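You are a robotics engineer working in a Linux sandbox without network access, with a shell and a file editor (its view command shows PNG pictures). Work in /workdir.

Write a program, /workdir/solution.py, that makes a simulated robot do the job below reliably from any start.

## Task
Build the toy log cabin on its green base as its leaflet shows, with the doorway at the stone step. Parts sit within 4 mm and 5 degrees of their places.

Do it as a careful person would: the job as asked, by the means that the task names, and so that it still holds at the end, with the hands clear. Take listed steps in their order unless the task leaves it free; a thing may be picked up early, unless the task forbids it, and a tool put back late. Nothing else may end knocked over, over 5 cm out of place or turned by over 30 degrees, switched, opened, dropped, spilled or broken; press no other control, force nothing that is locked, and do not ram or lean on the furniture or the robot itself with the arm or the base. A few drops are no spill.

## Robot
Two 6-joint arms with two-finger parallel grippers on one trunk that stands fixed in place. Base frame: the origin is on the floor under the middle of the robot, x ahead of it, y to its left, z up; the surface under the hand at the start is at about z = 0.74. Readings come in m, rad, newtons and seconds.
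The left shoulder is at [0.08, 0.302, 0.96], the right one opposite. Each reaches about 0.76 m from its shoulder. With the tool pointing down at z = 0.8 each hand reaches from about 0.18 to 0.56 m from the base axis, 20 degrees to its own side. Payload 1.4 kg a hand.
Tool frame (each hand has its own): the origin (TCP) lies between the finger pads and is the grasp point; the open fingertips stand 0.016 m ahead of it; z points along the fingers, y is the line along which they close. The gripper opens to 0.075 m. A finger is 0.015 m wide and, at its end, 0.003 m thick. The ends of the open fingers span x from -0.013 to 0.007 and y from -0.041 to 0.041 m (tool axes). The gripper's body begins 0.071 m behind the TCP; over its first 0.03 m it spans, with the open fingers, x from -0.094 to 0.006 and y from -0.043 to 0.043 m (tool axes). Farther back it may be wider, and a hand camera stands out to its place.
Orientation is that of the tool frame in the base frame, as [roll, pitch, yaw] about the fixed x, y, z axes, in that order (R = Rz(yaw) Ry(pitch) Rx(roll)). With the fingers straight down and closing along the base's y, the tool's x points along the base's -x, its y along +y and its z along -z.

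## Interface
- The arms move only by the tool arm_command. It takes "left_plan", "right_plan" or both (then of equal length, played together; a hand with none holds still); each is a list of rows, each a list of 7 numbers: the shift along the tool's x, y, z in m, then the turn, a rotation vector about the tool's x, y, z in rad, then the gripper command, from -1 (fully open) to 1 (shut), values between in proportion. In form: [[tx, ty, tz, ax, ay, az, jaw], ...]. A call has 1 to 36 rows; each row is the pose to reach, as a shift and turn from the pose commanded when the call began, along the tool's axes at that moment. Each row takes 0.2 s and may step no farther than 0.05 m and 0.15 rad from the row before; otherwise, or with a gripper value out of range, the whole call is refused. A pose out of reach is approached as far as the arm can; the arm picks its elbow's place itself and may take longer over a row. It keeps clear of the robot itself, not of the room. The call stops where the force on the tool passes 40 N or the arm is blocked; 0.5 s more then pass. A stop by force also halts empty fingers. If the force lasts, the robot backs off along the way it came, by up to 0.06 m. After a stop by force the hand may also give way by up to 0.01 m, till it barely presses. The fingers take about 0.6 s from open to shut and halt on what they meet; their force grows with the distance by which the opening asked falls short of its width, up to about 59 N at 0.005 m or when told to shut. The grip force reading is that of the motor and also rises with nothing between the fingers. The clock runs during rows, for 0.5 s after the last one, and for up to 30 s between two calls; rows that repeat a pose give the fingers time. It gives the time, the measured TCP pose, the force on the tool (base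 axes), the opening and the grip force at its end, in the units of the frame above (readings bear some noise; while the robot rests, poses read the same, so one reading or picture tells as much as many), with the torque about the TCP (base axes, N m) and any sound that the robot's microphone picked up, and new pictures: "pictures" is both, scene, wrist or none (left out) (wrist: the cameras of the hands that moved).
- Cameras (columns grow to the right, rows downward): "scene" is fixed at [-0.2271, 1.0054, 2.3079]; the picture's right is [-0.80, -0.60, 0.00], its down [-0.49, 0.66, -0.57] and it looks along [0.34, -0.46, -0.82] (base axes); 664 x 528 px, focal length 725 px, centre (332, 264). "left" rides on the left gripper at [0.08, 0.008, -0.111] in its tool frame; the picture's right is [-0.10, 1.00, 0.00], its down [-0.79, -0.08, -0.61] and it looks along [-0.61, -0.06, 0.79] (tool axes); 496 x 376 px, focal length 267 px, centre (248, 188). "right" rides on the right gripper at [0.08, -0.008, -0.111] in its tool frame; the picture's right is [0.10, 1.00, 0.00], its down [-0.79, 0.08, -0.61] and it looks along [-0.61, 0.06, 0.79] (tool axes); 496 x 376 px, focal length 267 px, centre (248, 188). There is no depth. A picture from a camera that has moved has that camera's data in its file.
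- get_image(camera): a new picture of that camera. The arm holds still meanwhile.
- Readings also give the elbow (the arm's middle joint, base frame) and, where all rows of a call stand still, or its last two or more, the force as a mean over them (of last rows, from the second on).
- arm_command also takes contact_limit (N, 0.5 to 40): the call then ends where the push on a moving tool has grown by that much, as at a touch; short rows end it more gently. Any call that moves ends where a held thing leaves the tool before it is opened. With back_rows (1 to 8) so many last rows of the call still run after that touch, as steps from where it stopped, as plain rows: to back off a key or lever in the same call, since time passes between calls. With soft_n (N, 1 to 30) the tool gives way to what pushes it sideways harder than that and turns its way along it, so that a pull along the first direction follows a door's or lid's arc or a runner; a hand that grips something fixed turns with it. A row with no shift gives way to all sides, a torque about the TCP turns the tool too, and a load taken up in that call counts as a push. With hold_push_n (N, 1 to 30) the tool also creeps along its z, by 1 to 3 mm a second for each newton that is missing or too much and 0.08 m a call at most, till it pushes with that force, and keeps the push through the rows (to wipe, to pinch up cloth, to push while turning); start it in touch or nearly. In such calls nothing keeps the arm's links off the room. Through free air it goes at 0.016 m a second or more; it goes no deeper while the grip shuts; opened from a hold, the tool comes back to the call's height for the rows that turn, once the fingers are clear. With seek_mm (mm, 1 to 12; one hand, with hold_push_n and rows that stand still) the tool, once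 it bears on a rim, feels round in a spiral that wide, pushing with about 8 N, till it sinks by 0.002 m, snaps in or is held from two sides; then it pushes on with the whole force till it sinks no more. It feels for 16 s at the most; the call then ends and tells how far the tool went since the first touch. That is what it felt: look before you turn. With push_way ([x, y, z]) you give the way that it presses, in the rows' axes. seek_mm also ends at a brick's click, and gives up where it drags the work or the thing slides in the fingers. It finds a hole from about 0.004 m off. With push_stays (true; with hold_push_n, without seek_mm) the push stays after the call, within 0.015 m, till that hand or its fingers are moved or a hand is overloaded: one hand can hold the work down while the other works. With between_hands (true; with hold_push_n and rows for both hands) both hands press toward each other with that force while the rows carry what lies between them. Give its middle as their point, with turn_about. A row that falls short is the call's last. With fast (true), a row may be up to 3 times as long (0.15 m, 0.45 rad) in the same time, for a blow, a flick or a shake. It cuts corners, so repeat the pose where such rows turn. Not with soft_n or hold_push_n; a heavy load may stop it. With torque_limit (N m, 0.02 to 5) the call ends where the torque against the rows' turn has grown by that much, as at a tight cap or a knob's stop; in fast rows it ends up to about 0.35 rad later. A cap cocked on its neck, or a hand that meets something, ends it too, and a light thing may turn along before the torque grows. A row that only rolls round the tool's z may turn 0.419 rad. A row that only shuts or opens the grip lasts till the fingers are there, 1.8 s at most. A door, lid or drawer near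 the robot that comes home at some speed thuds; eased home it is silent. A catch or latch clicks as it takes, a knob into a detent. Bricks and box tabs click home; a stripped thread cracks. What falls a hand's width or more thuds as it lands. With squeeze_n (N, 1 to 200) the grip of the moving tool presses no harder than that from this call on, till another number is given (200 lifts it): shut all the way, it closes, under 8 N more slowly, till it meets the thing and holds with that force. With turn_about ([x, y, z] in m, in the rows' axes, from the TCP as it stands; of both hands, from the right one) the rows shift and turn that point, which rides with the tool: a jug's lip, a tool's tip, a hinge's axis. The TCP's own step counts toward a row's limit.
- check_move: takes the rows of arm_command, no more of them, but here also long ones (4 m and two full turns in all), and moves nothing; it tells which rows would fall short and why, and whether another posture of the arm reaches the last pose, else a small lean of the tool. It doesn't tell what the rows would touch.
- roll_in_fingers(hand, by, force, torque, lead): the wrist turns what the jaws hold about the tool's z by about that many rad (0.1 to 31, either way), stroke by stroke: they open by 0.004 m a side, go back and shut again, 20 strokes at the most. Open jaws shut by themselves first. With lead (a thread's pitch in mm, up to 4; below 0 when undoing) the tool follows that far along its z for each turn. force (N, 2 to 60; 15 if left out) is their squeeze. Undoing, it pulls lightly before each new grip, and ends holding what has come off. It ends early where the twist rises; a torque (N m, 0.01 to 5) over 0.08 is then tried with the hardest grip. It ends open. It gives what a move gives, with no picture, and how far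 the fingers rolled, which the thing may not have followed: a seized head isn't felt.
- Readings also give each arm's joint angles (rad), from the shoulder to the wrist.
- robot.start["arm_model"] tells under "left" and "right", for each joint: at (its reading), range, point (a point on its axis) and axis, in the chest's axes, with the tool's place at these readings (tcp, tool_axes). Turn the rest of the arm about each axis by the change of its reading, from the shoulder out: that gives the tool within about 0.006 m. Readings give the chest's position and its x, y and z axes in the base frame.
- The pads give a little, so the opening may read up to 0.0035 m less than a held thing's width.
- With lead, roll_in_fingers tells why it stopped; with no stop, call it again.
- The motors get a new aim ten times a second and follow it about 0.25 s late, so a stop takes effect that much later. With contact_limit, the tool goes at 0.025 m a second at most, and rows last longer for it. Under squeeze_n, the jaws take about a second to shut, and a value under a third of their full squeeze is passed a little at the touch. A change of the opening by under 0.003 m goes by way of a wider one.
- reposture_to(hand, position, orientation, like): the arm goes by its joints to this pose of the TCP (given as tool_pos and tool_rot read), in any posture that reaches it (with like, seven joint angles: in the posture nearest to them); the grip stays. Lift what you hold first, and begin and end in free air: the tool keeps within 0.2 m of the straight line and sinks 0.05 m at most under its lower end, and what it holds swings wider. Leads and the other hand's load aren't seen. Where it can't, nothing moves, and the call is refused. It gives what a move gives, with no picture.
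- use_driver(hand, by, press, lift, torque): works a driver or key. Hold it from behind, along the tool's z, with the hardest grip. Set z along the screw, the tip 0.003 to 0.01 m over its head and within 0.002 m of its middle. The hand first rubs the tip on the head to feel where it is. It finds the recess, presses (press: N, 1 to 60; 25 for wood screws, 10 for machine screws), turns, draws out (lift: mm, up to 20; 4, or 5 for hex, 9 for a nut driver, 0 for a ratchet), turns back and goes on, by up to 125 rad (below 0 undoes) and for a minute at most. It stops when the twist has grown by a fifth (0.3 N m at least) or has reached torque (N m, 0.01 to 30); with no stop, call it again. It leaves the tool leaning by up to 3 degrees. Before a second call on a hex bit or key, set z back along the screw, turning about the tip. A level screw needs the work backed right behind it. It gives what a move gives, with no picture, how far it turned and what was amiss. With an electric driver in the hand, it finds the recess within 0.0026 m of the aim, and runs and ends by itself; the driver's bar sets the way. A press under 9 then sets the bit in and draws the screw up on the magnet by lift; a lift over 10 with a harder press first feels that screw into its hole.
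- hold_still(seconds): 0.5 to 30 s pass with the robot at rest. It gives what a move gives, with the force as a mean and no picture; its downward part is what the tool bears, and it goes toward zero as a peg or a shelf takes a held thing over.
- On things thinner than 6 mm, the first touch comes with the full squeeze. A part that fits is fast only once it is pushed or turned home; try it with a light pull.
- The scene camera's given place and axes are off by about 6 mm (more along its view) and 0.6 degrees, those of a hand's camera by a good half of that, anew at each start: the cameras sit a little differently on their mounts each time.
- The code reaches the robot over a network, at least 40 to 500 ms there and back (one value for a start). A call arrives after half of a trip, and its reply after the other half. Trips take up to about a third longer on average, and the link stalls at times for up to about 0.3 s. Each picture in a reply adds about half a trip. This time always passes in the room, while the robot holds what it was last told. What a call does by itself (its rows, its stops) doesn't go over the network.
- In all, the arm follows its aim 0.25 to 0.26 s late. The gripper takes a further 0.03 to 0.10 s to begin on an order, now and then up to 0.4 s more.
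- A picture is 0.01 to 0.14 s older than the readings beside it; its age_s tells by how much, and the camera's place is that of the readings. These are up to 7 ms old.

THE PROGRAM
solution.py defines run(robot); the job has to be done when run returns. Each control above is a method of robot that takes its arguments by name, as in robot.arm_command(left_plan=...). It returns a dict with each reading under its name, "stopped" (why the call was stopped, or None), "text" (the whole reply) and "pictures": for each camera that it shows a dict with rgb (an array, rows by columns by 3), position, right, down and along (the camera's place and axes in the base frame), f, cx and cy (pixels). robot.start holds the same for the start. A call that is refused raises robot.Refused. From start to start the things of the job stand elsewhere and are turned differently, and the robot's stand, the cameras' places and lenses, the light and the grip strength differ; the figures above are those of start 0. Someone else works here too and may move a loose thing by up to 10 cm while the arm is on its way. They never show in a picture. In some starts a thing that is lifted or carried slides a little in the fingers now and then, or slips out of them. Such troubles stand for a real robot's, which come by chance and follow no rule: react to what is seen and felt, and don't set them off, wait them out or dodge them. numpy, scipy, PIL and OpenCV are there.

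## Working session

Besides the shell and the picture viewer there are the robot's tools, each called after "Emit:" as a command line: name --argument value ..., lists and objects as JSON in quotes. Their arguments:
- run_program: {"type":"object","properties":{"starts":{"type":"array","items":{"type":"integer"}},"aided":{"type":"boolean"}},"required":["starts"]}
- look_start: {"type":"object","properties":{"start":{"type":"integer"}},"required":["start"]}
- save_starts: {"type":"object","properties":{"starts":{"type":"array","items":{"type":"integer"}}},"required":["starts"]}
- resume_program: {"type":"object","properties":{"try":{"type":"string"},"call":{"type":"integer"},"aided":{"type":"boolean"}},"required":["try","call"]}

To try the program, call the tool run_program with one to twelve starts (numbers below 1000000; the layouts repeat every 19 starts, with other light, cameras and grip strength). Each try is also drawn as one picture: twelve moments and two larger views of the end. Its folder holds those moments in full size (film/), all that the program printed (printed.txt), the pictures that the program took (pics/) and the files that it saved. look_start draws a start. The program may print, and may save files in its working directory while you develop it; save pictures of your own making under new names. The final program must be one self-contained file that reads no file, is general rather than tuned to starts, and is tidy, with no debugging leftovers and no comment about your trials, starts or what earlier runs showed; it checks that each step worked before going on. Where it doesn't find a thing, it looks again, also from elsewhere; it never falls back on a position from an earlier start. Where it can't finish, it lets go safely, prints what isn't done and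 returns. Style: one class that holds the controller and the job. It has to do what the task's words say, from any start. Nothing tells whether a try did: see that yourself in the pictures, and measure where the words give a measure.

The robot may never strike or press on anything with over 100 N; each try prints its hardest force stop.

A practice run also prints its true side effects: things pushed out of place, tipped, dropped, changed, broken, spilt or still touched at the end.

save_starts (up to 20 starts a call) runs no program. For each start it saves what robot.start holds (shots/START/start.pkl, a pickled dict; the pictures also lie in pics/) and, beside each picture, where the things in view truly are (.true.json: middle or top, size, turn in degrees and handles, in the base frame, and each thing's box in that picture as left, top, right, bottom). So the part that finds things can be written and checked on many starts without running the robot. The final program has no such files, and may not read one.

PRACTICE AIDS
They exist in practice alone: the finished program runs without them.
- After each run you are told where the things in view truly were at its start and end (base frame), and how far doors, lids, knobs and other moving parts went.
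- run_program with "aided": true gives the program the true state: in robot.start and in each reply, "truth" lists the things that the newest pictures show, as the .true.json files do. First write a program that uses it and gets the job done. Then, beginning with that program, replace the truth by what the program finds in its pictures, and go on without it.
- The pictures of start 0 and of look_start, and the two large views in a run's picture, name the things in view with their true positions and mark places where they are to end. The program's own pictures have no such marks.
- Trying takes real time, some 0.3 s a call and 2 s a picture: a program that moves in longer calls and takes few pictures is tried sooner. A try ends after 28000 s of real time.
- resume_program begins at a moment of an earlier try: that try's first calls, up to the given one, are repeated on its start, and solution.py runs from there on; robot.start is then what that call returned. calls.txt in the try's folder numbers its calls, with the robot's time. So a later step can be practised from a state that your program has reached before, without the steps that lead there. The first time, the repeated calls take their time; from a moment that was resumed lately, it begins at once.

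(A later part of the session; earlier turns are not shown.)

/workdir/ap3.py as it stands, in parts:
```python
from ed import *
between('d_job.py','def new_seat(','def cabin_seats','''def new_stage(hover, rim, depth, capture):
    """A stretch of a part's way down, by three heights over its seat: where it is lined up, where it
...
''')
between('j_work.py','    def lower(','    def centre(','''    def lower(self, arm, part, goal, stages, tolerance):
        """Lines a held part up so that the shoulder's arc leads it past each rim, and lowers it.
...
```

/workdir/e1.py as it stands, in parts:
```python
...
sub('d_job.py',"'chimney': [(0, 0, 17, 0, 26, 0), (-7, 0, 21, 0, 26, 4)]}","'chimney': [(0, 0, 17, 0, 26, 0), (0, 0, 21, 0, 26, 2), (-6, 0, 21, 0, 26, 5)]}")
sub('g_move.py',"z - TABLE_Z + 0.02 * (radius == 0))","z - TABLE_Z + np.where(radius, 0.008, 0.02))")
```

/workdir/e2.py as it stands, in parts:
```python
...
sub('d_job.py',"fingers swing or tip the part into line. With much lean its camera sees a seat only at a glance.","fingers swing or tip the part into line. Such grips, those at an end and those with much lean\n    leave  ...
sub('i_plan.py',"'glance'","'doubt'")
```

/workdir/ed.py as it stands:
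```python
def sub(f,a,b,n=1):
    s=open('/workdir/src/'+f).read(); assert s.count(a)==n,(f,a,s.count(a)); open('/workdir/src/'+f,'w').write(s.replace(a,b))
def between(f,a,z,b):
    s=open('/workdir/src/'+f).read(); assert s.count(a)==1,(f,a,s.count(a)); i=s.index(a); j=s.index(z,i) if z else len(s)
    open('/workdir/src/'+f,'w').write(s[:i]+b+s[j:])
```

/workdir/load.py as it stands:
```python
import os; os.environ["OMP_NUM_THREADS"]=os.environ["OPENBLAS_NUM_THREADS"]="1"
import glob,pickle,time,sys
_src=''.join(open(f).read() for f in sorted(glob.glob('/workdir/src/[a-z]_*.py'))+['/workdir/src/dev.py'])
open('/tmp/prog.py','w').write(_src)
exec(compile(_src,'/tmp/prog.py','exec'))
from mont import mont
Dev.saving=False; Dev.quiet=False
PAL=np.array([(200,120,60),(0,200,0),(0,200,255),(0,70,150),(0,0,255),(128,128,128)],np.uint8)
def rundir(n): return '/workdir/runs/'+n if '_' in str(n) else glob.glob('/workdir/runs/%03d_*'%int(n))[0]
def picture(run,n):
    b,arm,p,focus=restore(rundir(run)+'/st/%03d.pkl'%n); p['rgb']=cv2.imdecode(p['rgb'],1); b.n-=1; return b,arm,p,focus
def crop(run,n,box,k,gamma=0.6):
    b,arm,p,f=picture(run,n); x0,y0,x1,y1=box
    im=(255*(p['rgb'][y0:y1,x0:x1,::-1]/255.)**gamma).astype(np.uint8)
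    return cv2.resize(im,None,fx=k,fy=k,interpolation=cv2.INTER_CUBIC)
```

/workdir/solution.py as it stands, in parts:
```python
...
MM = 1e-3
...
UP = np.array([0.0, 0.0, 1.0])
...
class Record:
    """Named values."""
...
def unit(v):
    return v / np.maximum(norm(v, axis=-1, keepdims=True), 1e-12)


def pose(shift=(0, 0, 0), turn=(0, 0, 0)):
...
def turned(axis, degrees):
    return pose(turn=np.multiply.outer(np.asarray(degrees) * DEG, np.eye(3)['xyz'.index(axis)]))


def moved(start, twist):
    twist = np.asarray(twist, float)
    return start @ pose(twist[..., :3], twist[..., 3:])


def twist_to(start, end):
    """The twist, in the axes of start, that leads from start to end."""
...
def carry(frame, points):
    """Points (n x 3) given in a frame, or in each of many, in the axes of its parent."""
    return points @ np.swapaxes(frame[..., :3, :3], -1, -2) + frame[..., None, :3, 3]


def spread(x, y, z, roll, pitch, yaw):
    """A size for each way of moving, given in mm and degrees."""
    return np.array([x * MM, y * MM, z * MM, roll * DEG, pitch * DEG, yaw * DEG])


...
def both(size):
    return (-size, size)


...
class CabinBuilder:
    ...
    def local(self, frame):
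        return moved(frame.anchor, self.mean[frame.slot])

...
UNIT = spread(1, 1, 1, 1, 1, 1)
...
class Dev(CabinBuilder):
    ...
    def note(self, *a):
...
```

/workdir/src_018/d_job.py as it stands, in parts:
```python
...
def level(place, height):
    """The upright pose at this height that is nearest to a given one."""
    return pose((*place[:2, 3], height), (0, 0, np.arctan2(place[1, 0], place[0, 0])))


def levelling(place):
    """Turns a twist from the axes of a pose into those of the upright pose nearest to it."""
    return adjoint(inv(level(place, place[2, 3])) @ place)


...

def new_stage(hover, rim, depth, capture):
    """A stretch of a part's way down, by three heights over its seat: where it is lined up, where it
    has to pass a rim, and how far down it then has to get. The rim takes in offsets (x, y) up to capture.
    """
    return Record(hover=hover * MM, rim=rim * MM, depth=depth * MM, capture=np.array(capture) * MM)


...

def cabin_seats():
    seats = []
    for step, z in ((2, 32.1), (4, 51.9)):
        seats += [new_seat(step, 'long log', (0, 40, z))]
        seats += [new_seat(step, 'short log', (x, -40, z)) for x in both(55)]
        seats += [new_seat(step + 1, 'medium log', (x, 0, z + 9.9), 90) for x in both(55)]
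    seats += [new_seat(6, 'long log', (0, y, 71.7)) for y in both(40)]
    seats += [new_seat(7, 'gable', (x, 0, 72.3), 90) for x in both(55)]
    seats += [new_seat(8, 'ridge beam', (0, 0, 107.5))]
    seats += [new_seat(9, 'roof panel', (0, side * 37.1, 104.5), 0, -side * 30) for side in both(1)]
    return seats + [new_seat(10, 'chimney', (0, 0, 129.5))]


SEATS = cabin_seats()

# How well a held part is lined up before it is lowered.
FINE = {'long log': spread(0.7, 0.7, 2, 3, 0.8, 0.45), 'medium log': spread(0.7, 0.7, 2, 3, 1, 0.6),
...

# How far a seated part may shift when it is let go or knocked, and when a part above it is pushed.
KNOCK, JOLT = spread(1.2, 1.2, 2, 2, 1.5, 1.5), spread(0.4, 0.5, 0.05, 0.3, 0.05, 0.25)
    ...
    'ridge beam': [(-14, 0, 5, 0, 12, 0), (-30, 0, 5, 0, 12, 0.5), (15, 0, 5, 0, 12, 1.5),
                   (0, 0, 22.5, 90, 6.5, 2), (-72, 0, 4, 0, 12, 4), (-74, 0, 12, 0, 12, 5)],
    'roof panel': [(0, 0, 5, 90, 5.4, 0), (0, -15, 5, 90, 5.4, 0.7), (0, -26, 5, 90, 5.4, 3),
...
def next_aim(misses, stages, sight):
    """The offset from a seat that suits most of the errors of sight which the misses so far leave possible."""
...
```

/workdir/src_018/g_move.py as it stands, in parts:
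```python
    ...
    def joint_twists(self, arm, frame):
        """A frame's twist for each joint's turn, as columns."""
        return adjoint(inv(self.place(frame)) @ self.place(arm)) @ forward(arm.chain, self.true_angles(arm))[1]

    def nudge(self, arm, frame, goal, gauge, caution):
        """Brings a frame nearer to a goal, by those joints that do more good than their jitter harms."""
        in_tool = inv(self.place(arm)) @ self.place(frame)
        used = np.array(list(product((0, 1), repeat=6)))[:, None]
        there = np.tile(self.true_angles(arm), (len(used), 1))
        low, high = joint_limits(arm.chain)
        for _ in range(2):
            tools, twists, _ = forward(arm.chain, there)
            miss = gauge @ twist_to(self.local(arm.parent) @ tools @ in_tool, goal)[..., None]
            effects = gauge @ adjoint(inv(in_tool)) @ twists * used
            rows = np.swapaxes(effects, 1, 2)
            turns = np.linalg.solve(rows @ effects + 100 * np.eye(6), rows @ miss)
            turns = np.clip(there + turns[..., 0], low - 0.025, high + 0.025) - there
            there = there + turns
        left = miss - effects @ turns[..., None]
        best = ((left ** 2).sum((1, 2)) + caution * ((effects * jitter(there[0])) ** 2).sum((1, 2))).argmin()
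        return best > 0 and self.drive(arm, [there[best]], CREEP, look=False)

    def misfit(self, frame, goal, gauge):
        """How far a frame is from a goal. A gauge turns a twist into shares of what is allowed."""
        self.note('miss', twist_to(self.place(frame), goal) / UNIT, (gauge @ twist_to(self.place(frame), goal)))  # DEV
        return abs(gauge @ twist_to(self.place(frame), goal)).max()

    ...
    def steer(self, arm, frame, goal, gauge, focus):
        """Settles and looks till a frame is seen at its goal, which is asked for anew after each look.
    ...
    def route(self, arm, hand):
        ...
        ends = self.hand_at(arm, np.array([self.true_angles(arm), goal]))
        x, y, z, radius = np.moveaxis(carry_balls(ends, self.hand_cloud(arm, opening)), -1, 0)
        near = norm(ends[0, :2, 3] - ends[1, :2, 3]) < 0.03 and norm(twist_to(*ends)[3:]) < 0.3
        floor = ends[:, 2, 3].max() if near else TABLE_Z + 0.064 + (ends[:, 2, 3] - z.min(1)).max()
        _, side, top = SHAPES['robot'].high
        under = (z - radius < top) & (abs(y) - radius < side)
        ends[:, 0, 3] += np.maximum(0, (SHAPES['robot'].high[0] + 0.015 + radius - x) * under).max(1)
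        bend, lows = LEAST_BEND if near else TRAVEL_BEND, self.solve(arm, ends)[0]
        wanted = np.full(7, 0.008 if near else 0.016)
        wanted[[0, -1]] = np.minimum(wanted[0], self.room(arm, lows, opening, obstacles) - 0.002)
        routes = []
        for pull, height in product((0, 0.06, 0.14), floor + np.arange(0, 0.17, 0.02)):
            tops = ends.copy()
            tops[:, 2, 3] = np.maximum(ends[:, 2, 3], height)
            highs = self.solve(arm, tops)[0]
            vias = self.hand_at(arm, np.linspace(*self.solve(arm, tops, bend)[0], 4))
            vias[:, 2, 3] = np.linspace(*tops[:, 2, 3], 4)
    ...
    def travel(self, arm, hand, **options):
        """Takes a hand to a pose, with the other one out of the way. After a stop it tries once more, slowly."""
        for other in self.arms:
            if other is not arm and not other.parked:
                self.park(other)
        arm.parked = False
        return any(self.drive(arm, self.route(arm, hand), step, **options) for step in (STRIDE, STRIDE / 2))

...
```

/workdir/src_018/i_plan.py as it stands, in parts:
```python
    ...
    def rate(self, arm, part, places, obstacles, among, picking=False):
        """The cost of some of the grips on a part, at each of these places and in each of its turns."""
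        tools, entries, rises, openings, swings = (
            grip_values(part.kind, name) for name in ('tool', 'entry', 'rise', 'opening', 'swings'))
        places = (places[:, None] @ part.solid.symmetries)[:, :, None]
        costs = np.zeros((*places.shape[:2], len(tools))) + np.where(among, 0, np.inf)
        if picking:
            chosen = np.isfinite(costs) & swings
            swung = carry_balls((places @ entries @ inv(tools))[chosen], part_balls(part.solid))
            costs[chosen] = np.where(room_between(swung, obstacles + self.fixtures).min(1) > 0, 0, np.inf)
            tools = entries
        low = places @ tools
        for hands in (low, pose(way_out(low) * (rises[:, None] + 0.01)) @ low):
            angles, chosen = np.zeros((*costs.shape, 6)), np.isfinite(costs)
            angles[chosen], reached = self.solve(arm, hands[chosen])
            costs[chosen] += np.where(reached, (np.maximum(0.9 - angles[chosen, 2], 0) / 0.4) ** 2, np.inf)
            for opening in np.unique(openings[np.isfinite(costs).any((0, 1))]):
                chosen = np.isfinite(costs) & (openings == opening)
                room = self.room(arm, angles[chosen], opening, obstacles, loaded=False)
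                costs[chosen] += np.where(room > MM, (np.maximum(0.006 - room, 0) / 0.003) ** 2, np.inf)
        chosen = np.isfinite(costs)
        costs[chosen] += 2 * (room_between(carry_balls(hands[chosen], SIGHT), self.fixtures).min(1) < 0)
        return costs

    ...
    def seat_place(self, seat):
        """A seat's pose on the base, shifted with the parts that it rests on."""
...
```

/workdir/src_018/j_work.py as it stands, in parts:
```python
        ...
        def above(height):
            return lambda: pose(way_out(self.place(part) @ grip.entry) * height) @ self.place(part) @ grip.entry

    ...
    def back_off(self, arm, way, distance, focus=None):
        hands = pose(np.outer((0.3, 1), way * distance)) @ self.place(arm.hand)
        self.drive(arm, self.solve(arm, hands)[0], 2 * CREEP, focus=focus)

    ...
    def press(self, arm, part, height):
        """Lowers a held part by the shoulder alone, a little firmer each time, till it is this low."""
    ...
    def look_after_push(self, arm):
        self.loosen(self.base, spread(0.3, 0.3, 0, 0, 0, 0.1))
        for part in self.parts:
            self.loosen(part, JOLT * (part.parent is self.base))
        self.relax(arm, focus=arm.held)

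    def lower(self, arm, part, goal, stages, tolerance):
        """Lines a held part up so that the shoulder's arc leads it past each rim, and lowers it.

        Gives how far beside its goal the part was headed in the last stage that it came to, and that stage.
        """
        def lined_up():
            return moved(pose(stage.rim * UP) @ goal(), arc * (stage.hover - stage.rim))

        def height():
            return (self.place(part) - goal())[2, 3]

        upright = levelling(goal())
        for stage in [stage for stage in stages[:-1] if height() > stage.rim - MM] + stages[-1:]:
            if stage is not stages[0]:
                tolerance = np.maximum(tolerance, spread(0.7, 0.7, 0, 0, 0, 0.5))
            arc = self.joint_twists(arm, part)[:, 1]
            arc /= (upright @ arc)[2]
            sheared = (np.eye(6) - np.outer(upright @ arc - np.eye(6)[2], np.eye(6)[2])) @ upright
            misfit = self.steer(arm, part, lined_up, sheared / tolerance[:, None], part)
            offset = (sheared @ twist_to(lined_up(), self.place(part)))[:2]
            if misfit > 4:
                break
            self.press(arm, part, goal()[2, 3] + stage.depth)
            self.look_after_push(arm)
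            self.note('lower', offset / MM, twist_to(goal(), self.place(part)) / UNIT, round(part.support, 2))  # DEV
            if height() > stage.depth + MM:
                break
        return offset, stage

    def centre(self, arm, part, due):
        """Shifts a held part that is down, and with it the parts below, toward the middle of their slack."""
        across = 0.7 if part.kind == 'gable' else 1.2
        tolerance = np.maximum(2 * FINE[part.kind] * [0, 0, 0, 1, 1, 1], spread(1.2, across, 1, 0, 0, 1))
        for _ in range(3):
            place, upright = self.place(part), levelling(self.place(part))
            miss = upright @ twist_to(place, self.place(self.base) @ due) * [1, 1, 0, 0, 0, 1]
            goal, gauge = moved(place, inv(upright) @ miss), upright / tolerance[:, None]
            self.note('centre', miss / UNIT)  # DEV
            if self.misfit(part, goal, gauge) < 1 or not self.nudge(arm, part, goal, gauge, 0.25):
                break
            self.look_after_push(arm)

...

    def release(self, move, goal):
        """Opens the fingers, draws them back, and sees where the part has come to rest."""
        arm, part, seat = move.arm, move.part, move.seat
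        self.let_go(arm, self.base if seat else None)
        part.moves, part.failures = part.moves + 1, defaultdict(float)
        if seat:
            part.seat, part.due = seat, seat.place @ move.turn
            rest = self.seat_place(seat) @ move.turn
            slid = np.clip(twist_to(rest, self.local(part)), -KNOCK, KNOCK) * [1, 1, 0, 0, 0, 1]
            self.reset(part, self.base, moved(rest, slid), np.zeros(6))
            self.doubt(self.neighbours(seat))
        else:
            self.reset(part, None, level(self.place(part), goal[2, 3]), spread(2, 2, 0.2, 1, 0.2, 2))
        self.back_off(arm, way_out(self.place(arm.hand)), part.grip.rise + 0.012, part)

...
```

```bash
cd /workdir; cat > ap7.py <<'EOF'
from ed import *
between('d_job.py', 'def new_stage(', 'def cabin_seats():', '''def new_stage(hover, rim, depth, capture, tolerance):
    """A stretch of a part's way down, by its heights over the seat: where it is lined up to this tolerance,
    where it passes the rims that take in offsets up to capture (in x and in y), and where it then has to get.
    """
    return Record(hover=hover * MM, rim=np.array([*rim, 0, *rim[:1] * 3]) * MM, depth=depth * MM,
                  capture=np.array(capture) * MM, tolerance=spread(*tolerance))


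def new_fit(bearings, slack, margins, *stages):
    """How a part goes into its place: the points it rests on, the slack (x, y) it has there, the height
    under which it counts as down (one for each attempt it gets), and the stages of its way down.
    """
    return dict(bearings=np.array(bearings) * MM, slack=np.array([*slack, 0.3]) * MM,
                margins=np.array(margins) * MM, stages=[new_stage(*stage) for stage in stages])


def notch_fit(bearings, slack, tolerance):
    return new_fit(bearings, slack, (2.6, 3.6, 3.6, 3.6), (8.5, (3, 3), 1.2, (1.6, 1.6), tolerance))


FITS = {
    'long log': notch_fit([(x, 0, -4.75) for x in both(55)], (0.5, 0.5), (0.7, 0.7, 2, 3, 0.8, 0.45)),
    'medium log': notch_fit([(x, 0, -4.75) for x in both(40)], (0.5, 0.5), (0.7, 0.7, 2, 3, 1, 0.6)),
    'short log': notch_fit([(0, 0, -4.75)], (0.5, 0.5), (0.8, 0.8, 2, 3, 2, 1.5)),
    'gable': notch_fit([(x, 0, 4) for x in both(40)], (1.5, 0.5), (0.7, 0.6, 2, 1.5, 1, 0.5)),
    'ridge beam': new_fit([(x, 0, 3.8) for x in both(55)], (0, 0), [2.6] + [3.6] * 6,
                          (17.5, (3.3, 10.3), 8.2, (3, 0.8), (0.55, 0.35, 2, 1.3, 0.8, 0.25)),
                          (6.5, (3.3, 3.3), 0, (1.2, 3), (0.45, 0.8, 3, 2.5, 0.8, 0.5))),
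    'roof panel': new_fit([(x, 0, 0) for x in both(55)], (0, 0), [3.4] + [4.2] * 4,
                          (15, (7, 7), 2.2, (1.4, 2), (0.6, 0.8, 2.5, 2, 0.8, 0.5))),
    'chimney': new_fit([(0, 0, 0)], (0, 0), [2.6] + [3.6] * 4,
                       (18, (12, 12), 9, (0.9, 0.9), (0.4, 0.4, 2, 2, 2, 2)),
                       (4, (1, 1), 1.5, (0.9, 0.9), (0.7, 0.7, 2, 2, 2, 2)))}
ON_TABLE = Record(**new_fit([(0, 0, 0)], (0, 0), (4, 25), (8, (0, 0), 0.8, (4, 4), (3, 3, 4, 3, 1.5, 3))))


def new_seat(step, kind, position, yaw=0, slope=0):
    """A place in the cabin. A sloping part comes down a little steeper, which makes it narrower from above."""
    return Record(step=step, kind=kind, tilt=turned('x', slope / 12), **FITS[kind],
                  place=pose(np.array(position) * MM) @ turned('z', yaw) @ turned('x', slope))


''')
between('d_job.py', '# How well a held part is lined up before it is lowered.', '# How far a seated part may shift', '')
sub('d_job.py', '(0, 0, 22.5, 90, 6.5, 2)', '(0, 0, 22.5, 90, 6.5, 4)')
sub('i_plan.py', '''(np.maximum(0.9 - angles[chosen, 2], 0) / 0.4) ** 2, np.inf)''', '''(np.maximum(0.9 - angles[chosen, 2], 0) / leeway) ** 2, np.inf)''')
sub('i_plan.py', '''        low = places @ tools
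''', '''        low, leeway = places @ tools, 0.4 if picking else 0.3
''')
sub('g_move.py', 'wanted = np.full(7, 0.008 if near else 0.016)', 'wanted = np.full(7, 0.008 if near else 0.024 if arm.held else 0.016)')
between('j_work.py', '    def lower(self', '    def release(self', '''    def lower(self, arm, part, goal, stages):
        """Lines a held part up so that the shoulder's arc leads it past each rim, and lowers it.

        Gives how far beside its goal the part was headed in the last stage that it came to, and that stage;
        or nothing if it could not be lined up.
        """
        def lined_up():
            return moved(goal(), inv(upright) @ (arc * (stage.hover - stage.rim)))

        def height():
            return (self.place(part) - goal())[2, 3]

        upright = levelling(goal())
        for stage in [stage for stage in stages[:-1] if height() > stage.rim.max() - MM] + stages[-1:]:
            arc = upright @ self.joint_twists(arm, part)[:, 1]
            arc /= arc[2]
            sheared = (np.eye(6) - np.outer(arc - np.eye(6)[2], np.eye(6)[2])) @ upright
            if self.steer(arm, part, lined_up, sheared / stage.tolerance[:, None], part) > 4:
                self.note('BLOCKED')  # DEV
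                return None
            offset = (sheared @ twist_to(lined_up(), self.place(part)))[:2]
            self.press(arm, part, goal()[2, 3] + stage.depth)
            self.look_after_push(arm)
            self.note('lower', offset / MM, twist_to(goal(), self.place(part)) / UNIT, round(part.support, 2))  # DEV
            if height() > stage.depth + MM:
                break
        return offset, stage

    def centre(self, move):
        """Shifts a held part that is down, and with it the parts below, toward the middle of their slack.

        The second gable follows the first, as the ridge beam has to span both.
        """
        arm, part, seat = move.arm, move.part, move.seat
        twins = [other for other in self.parts if other.kind == part.kind == 'gable' and other.seat]
        shift = np.clip(sum((self.local(twin) - twin.due)[0, 3] for twin in twins), -MM, MM)
        due = pose((shift, 0, 0)) @ seat.place @ move.turn
        tolerance = np.maximum(seat.stages[0].tolerance * [0, 0, 0, 2, 2, 2],
                               spread(1.2, 0.55 if part.kind == 'gable' else 1.2, 1, 0, 0, 1))
        for _ in range(3):
            place, upright = self.place(part), levelling(self.place(part))
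            miss = upright @ twist_to(place, self.place(self.base) @ due) * [1, 1, 0, 0, 0, 1]
            goal, gauge = moved(place, inv(upright) @ miss), upright / tolerance[:, None]
            self.note('centre', miss / UNIT)  # DEV
            if self.misfit(part, goal, gauge) < 1 or not self.nudge(arm, part, goal, gauge, 0.25):
                break
            self.look_after_push(arm)

    def put(self, move):
        """Sets a held part into its seat, or down on a spot of the table. Lets go once it is down."""
        def goal():
            return (self.place(self.base) @ self.seat_place(seat) @ seat.tilt if seat else move.spot) @ move.turn

        arm, part, seat = move.arm, move.part, move.seat
        fit, aside, misses = seat or ON_TABLE, np.zeros(3), []
        hover = pose((fit.stages[0].hover + 0.018) * UP) @ goal()
        if not self.travel(arm, hover @ inv(self.local(part)), focus=part):
            return False
        for attempt, margin in enumerate(fit.margins):
            in_sight = not seat or (part.support > 0.15 and not self.base.lost)
            lowered = in_sight and self.lower(arm, part, lambda: goal() @ pose(aside), fit.stages)
            if not lowered:
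                break
            gaps = carry(self.place(part), fit.bearings) - carry(goal(), fit.bearings)
            if gaps[:, 2].max() < margin and (not seat or abs(gaps).max() < 0.005):
                if seat:
                    self.centre(move)
                self.release(move, goal())
                return True
            offset, stage = lowered
            held, camera = (inv(level(goal(), 0)) @ [self.place(part), self.place(arm.camera)])[:, :3, 3]
            misses.append((aside[:2] + offset, stage))
            aside[:2] = next_aim(misses, fit.stages, unit(held - camera)[:2])
            self.note('aim', fit.stages.index(stage), misses[-1][0] / MM, aside[:2] / MM)  # DEV
            stage = stage if attempt % 3 < 2 else fit.stages[0]
            self.back_off(arm, UP, max(goal()[2, 3] + stage.hover + MM - held[2], 0.003), part)
        return False

''')
sub('j_work.py', '''        for _ in range(2):
            picks = {move.arm''', '''        for _ in range(3):
            picks = {move.arm''')
EOF
python3 ap7.py && ./build.sh dev && grep -n "FINE" solution.py; python3 -c "
from load import *
for s in SEATS[-4:]: print(s.kind, s.margins, [(g.rim*1000,g.tolerance/UNIT) for g in s.stages], twist_to(np.eye(4),s.tilt)/UNIT, twist_to(np.eye(4),s.place)/UNIT)
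"; python3 sm.py 018 | cut -c1-1500 | head -8
```

```text
2028 solution.py
ridge beam [0. 0. 0. 0. 0. 0. 0.] [(array([ 3.3, 10.3,  0. ,  3.3,  3.3,  3.3]), array([0.6, 0.3, 2. , 1.3, 0.8, 0.2])), (array([3.3, 3.3, 0. , 3.3, 3.3, 3.3]), array([0.5, 0.8, 3. , 2.5, 0.8, 0.5]))] [0. 0. 0. 0. 0. 0.] [  0.    0.  107.5   0.    0.    0. ]
roof panel [0. 0. 0. 0. 0.] [(array([7., 7., 0., 7., 7., 7.]), array([0.6, 0.8, 2.5, 2. , 0.8, 0.5]))] [0.  0.  0.  2.5 0.  0. ] [  0.  -37.1 104.5  30.    0.    0. ]
roof panel [0. 0. 0. 0. 0.] [(array([7., 7., 0., 7., 7., 7.]), array([0.6, 0.8, 2.5, 2. , 0.8, 0.5]))] [ 0.   0.   0.  -2.5  0.   0. ] [  0.   37.1 104.5 -30.    0.    0. ]
chimney [0. 0. 0. 0. 0.] [(array([12., 12.,  0., 12., 12., 12.]), array([0.4, 0.4, 2. , 2. , 2. , 2. ])), (array([1., 1., 0., 1., 1., 1.]), array([0.7, 0.7, 2. , 2. , 2. , 2. ]))] [0. 0. 0. 0. 0. 0.] [  0.    0.  129.5   0.    0.    0. ]
== 018_start38 ['c1003', 'p370']
c17 shoL 0.2>0 11c L1 | c28 shoL 0.2>1 16c L1 | c44 lonL 0.2>2 19c L1 | c63 medL 0.0>3 19c L1 C2 | c82 medL 0.0>4 23c L1 C2 | c105 shoL 0.0>5 12c L1 | c117 shoL 0.0>6 13c L1 | c130 lonL 0.0>7 21c L1 | c151 medR 0.6>8 28c L1 C2 | c179 medR 0.0>9 15c L1 | c194 lonL 0.0>10 13c L1 | c207 lonL 0.0>11 23c L1 C2 | c230 gabR 1.7>12 140c L9 C2 | c370 gabR 0.0>13 30c L1 C2 | c400 ridL 4.3>14 147c L12 | c547 gabL 0.0>12 23c L1 C2 | c570 ridL 2.0>14 68c L4 | c638 ridR 0.3>14 169c L13 forget survey | c807 ridL 2.0>14 37c L2 C2 | c844 ridL 2.0>14 94c L7 C2 | c938 rooL 0.3>15 16c L1 C1 | c954 rooR 0.3>16 24c L2 | c978 chiL 4.3>17 25c L2 C1
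== 018_start39 ['c442', 'p184']
c17 shoL 1.2>0 18c L1 | c35 lonL 0.3>1 17c L1 | c52 shoL 0.2>2 17c L1 | c69 medR 0.0>3 20c L1 | c89 medR 0.0>4 18c L1 | c107 shoL 1.2>5 13c L1 | c120 lonL 0.3>6 14c L1 | c134 shoL 2.5>7 17c L1 | c151 medR 0.0>8 20c L1 | c171 medR 0.0>9 17c L1 | c188 lonL 0.0>10 20c L1 C1 | c208 lonL 0.3>11 14c L1 | c222 gabR 0.0>12 23c L1 | c245 gabR 0.0>13 29c L1 C2 | c274 ridL 3.2>14 70c L3 C1 | c344 rooR 1.6>15 38c L2 C2 | c382 rooR 7.4>16 24c L1 C1 | c406 chiL 11.0>spot 15c L1 | c421 chiL 0.3>17 21c L2
== 018_start40 ['c381', 'p165']
c14 lonL 1.2>0 27c L2 | c41 shoL 0.2>1 21c L1 | c62 shoL 0.4>2 16c L1 | c78 medR 0.7>3 27c L1 C1 | c105 medR 0.0>4 22c L1 | c127 lonL 0.9>5 18c L1 C2 | c145 shoL 1.0>6 17c L1 C1 | c162 shoL 4.3>7 15c L1 | c177 medR 0.9>8 20c L1 C2 | c197 medR 0.0>9 13c L1 | c210 lonL 0.9>10 21c L1 | c231 lonL 0.0>11 15c L1 | c246 gabR 1.0>12 21c L1 C1 | c267 gabR 0.6>13 19c L1 C1 | c286 ridL 5.8>14 30c L3 C1 | c316 rooR 6.3>15 2c NOPICK | c318 rooR 6.4>15 19c L1 C1 | c337 rooR 0.9>16 20c L1 C1 | c357 chiL 1.0>17 24c L2
== 018_start41 ['c539', 'p198']
c30 lonL 1.0>0 14c L1 | c44 shoL 0.2>1 20c L1 | c64 shoL 0.4>2 18c L1 | c82 medR 0.3>3 20c L1 C1 | c102 medR 0.0>4 15c L1 C1 | c117 lonL 0.8>5 13c L1 | c130 shoL 0.3>6 16c L1 C1 | c146 shoL 0.9>7 20c L1 | c166 medR 0.3>8 19c L1 C1 | c185 medR 0.0>9 13c L1 | c198 lonL 0.9>10 341c L27 STOP forget
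```

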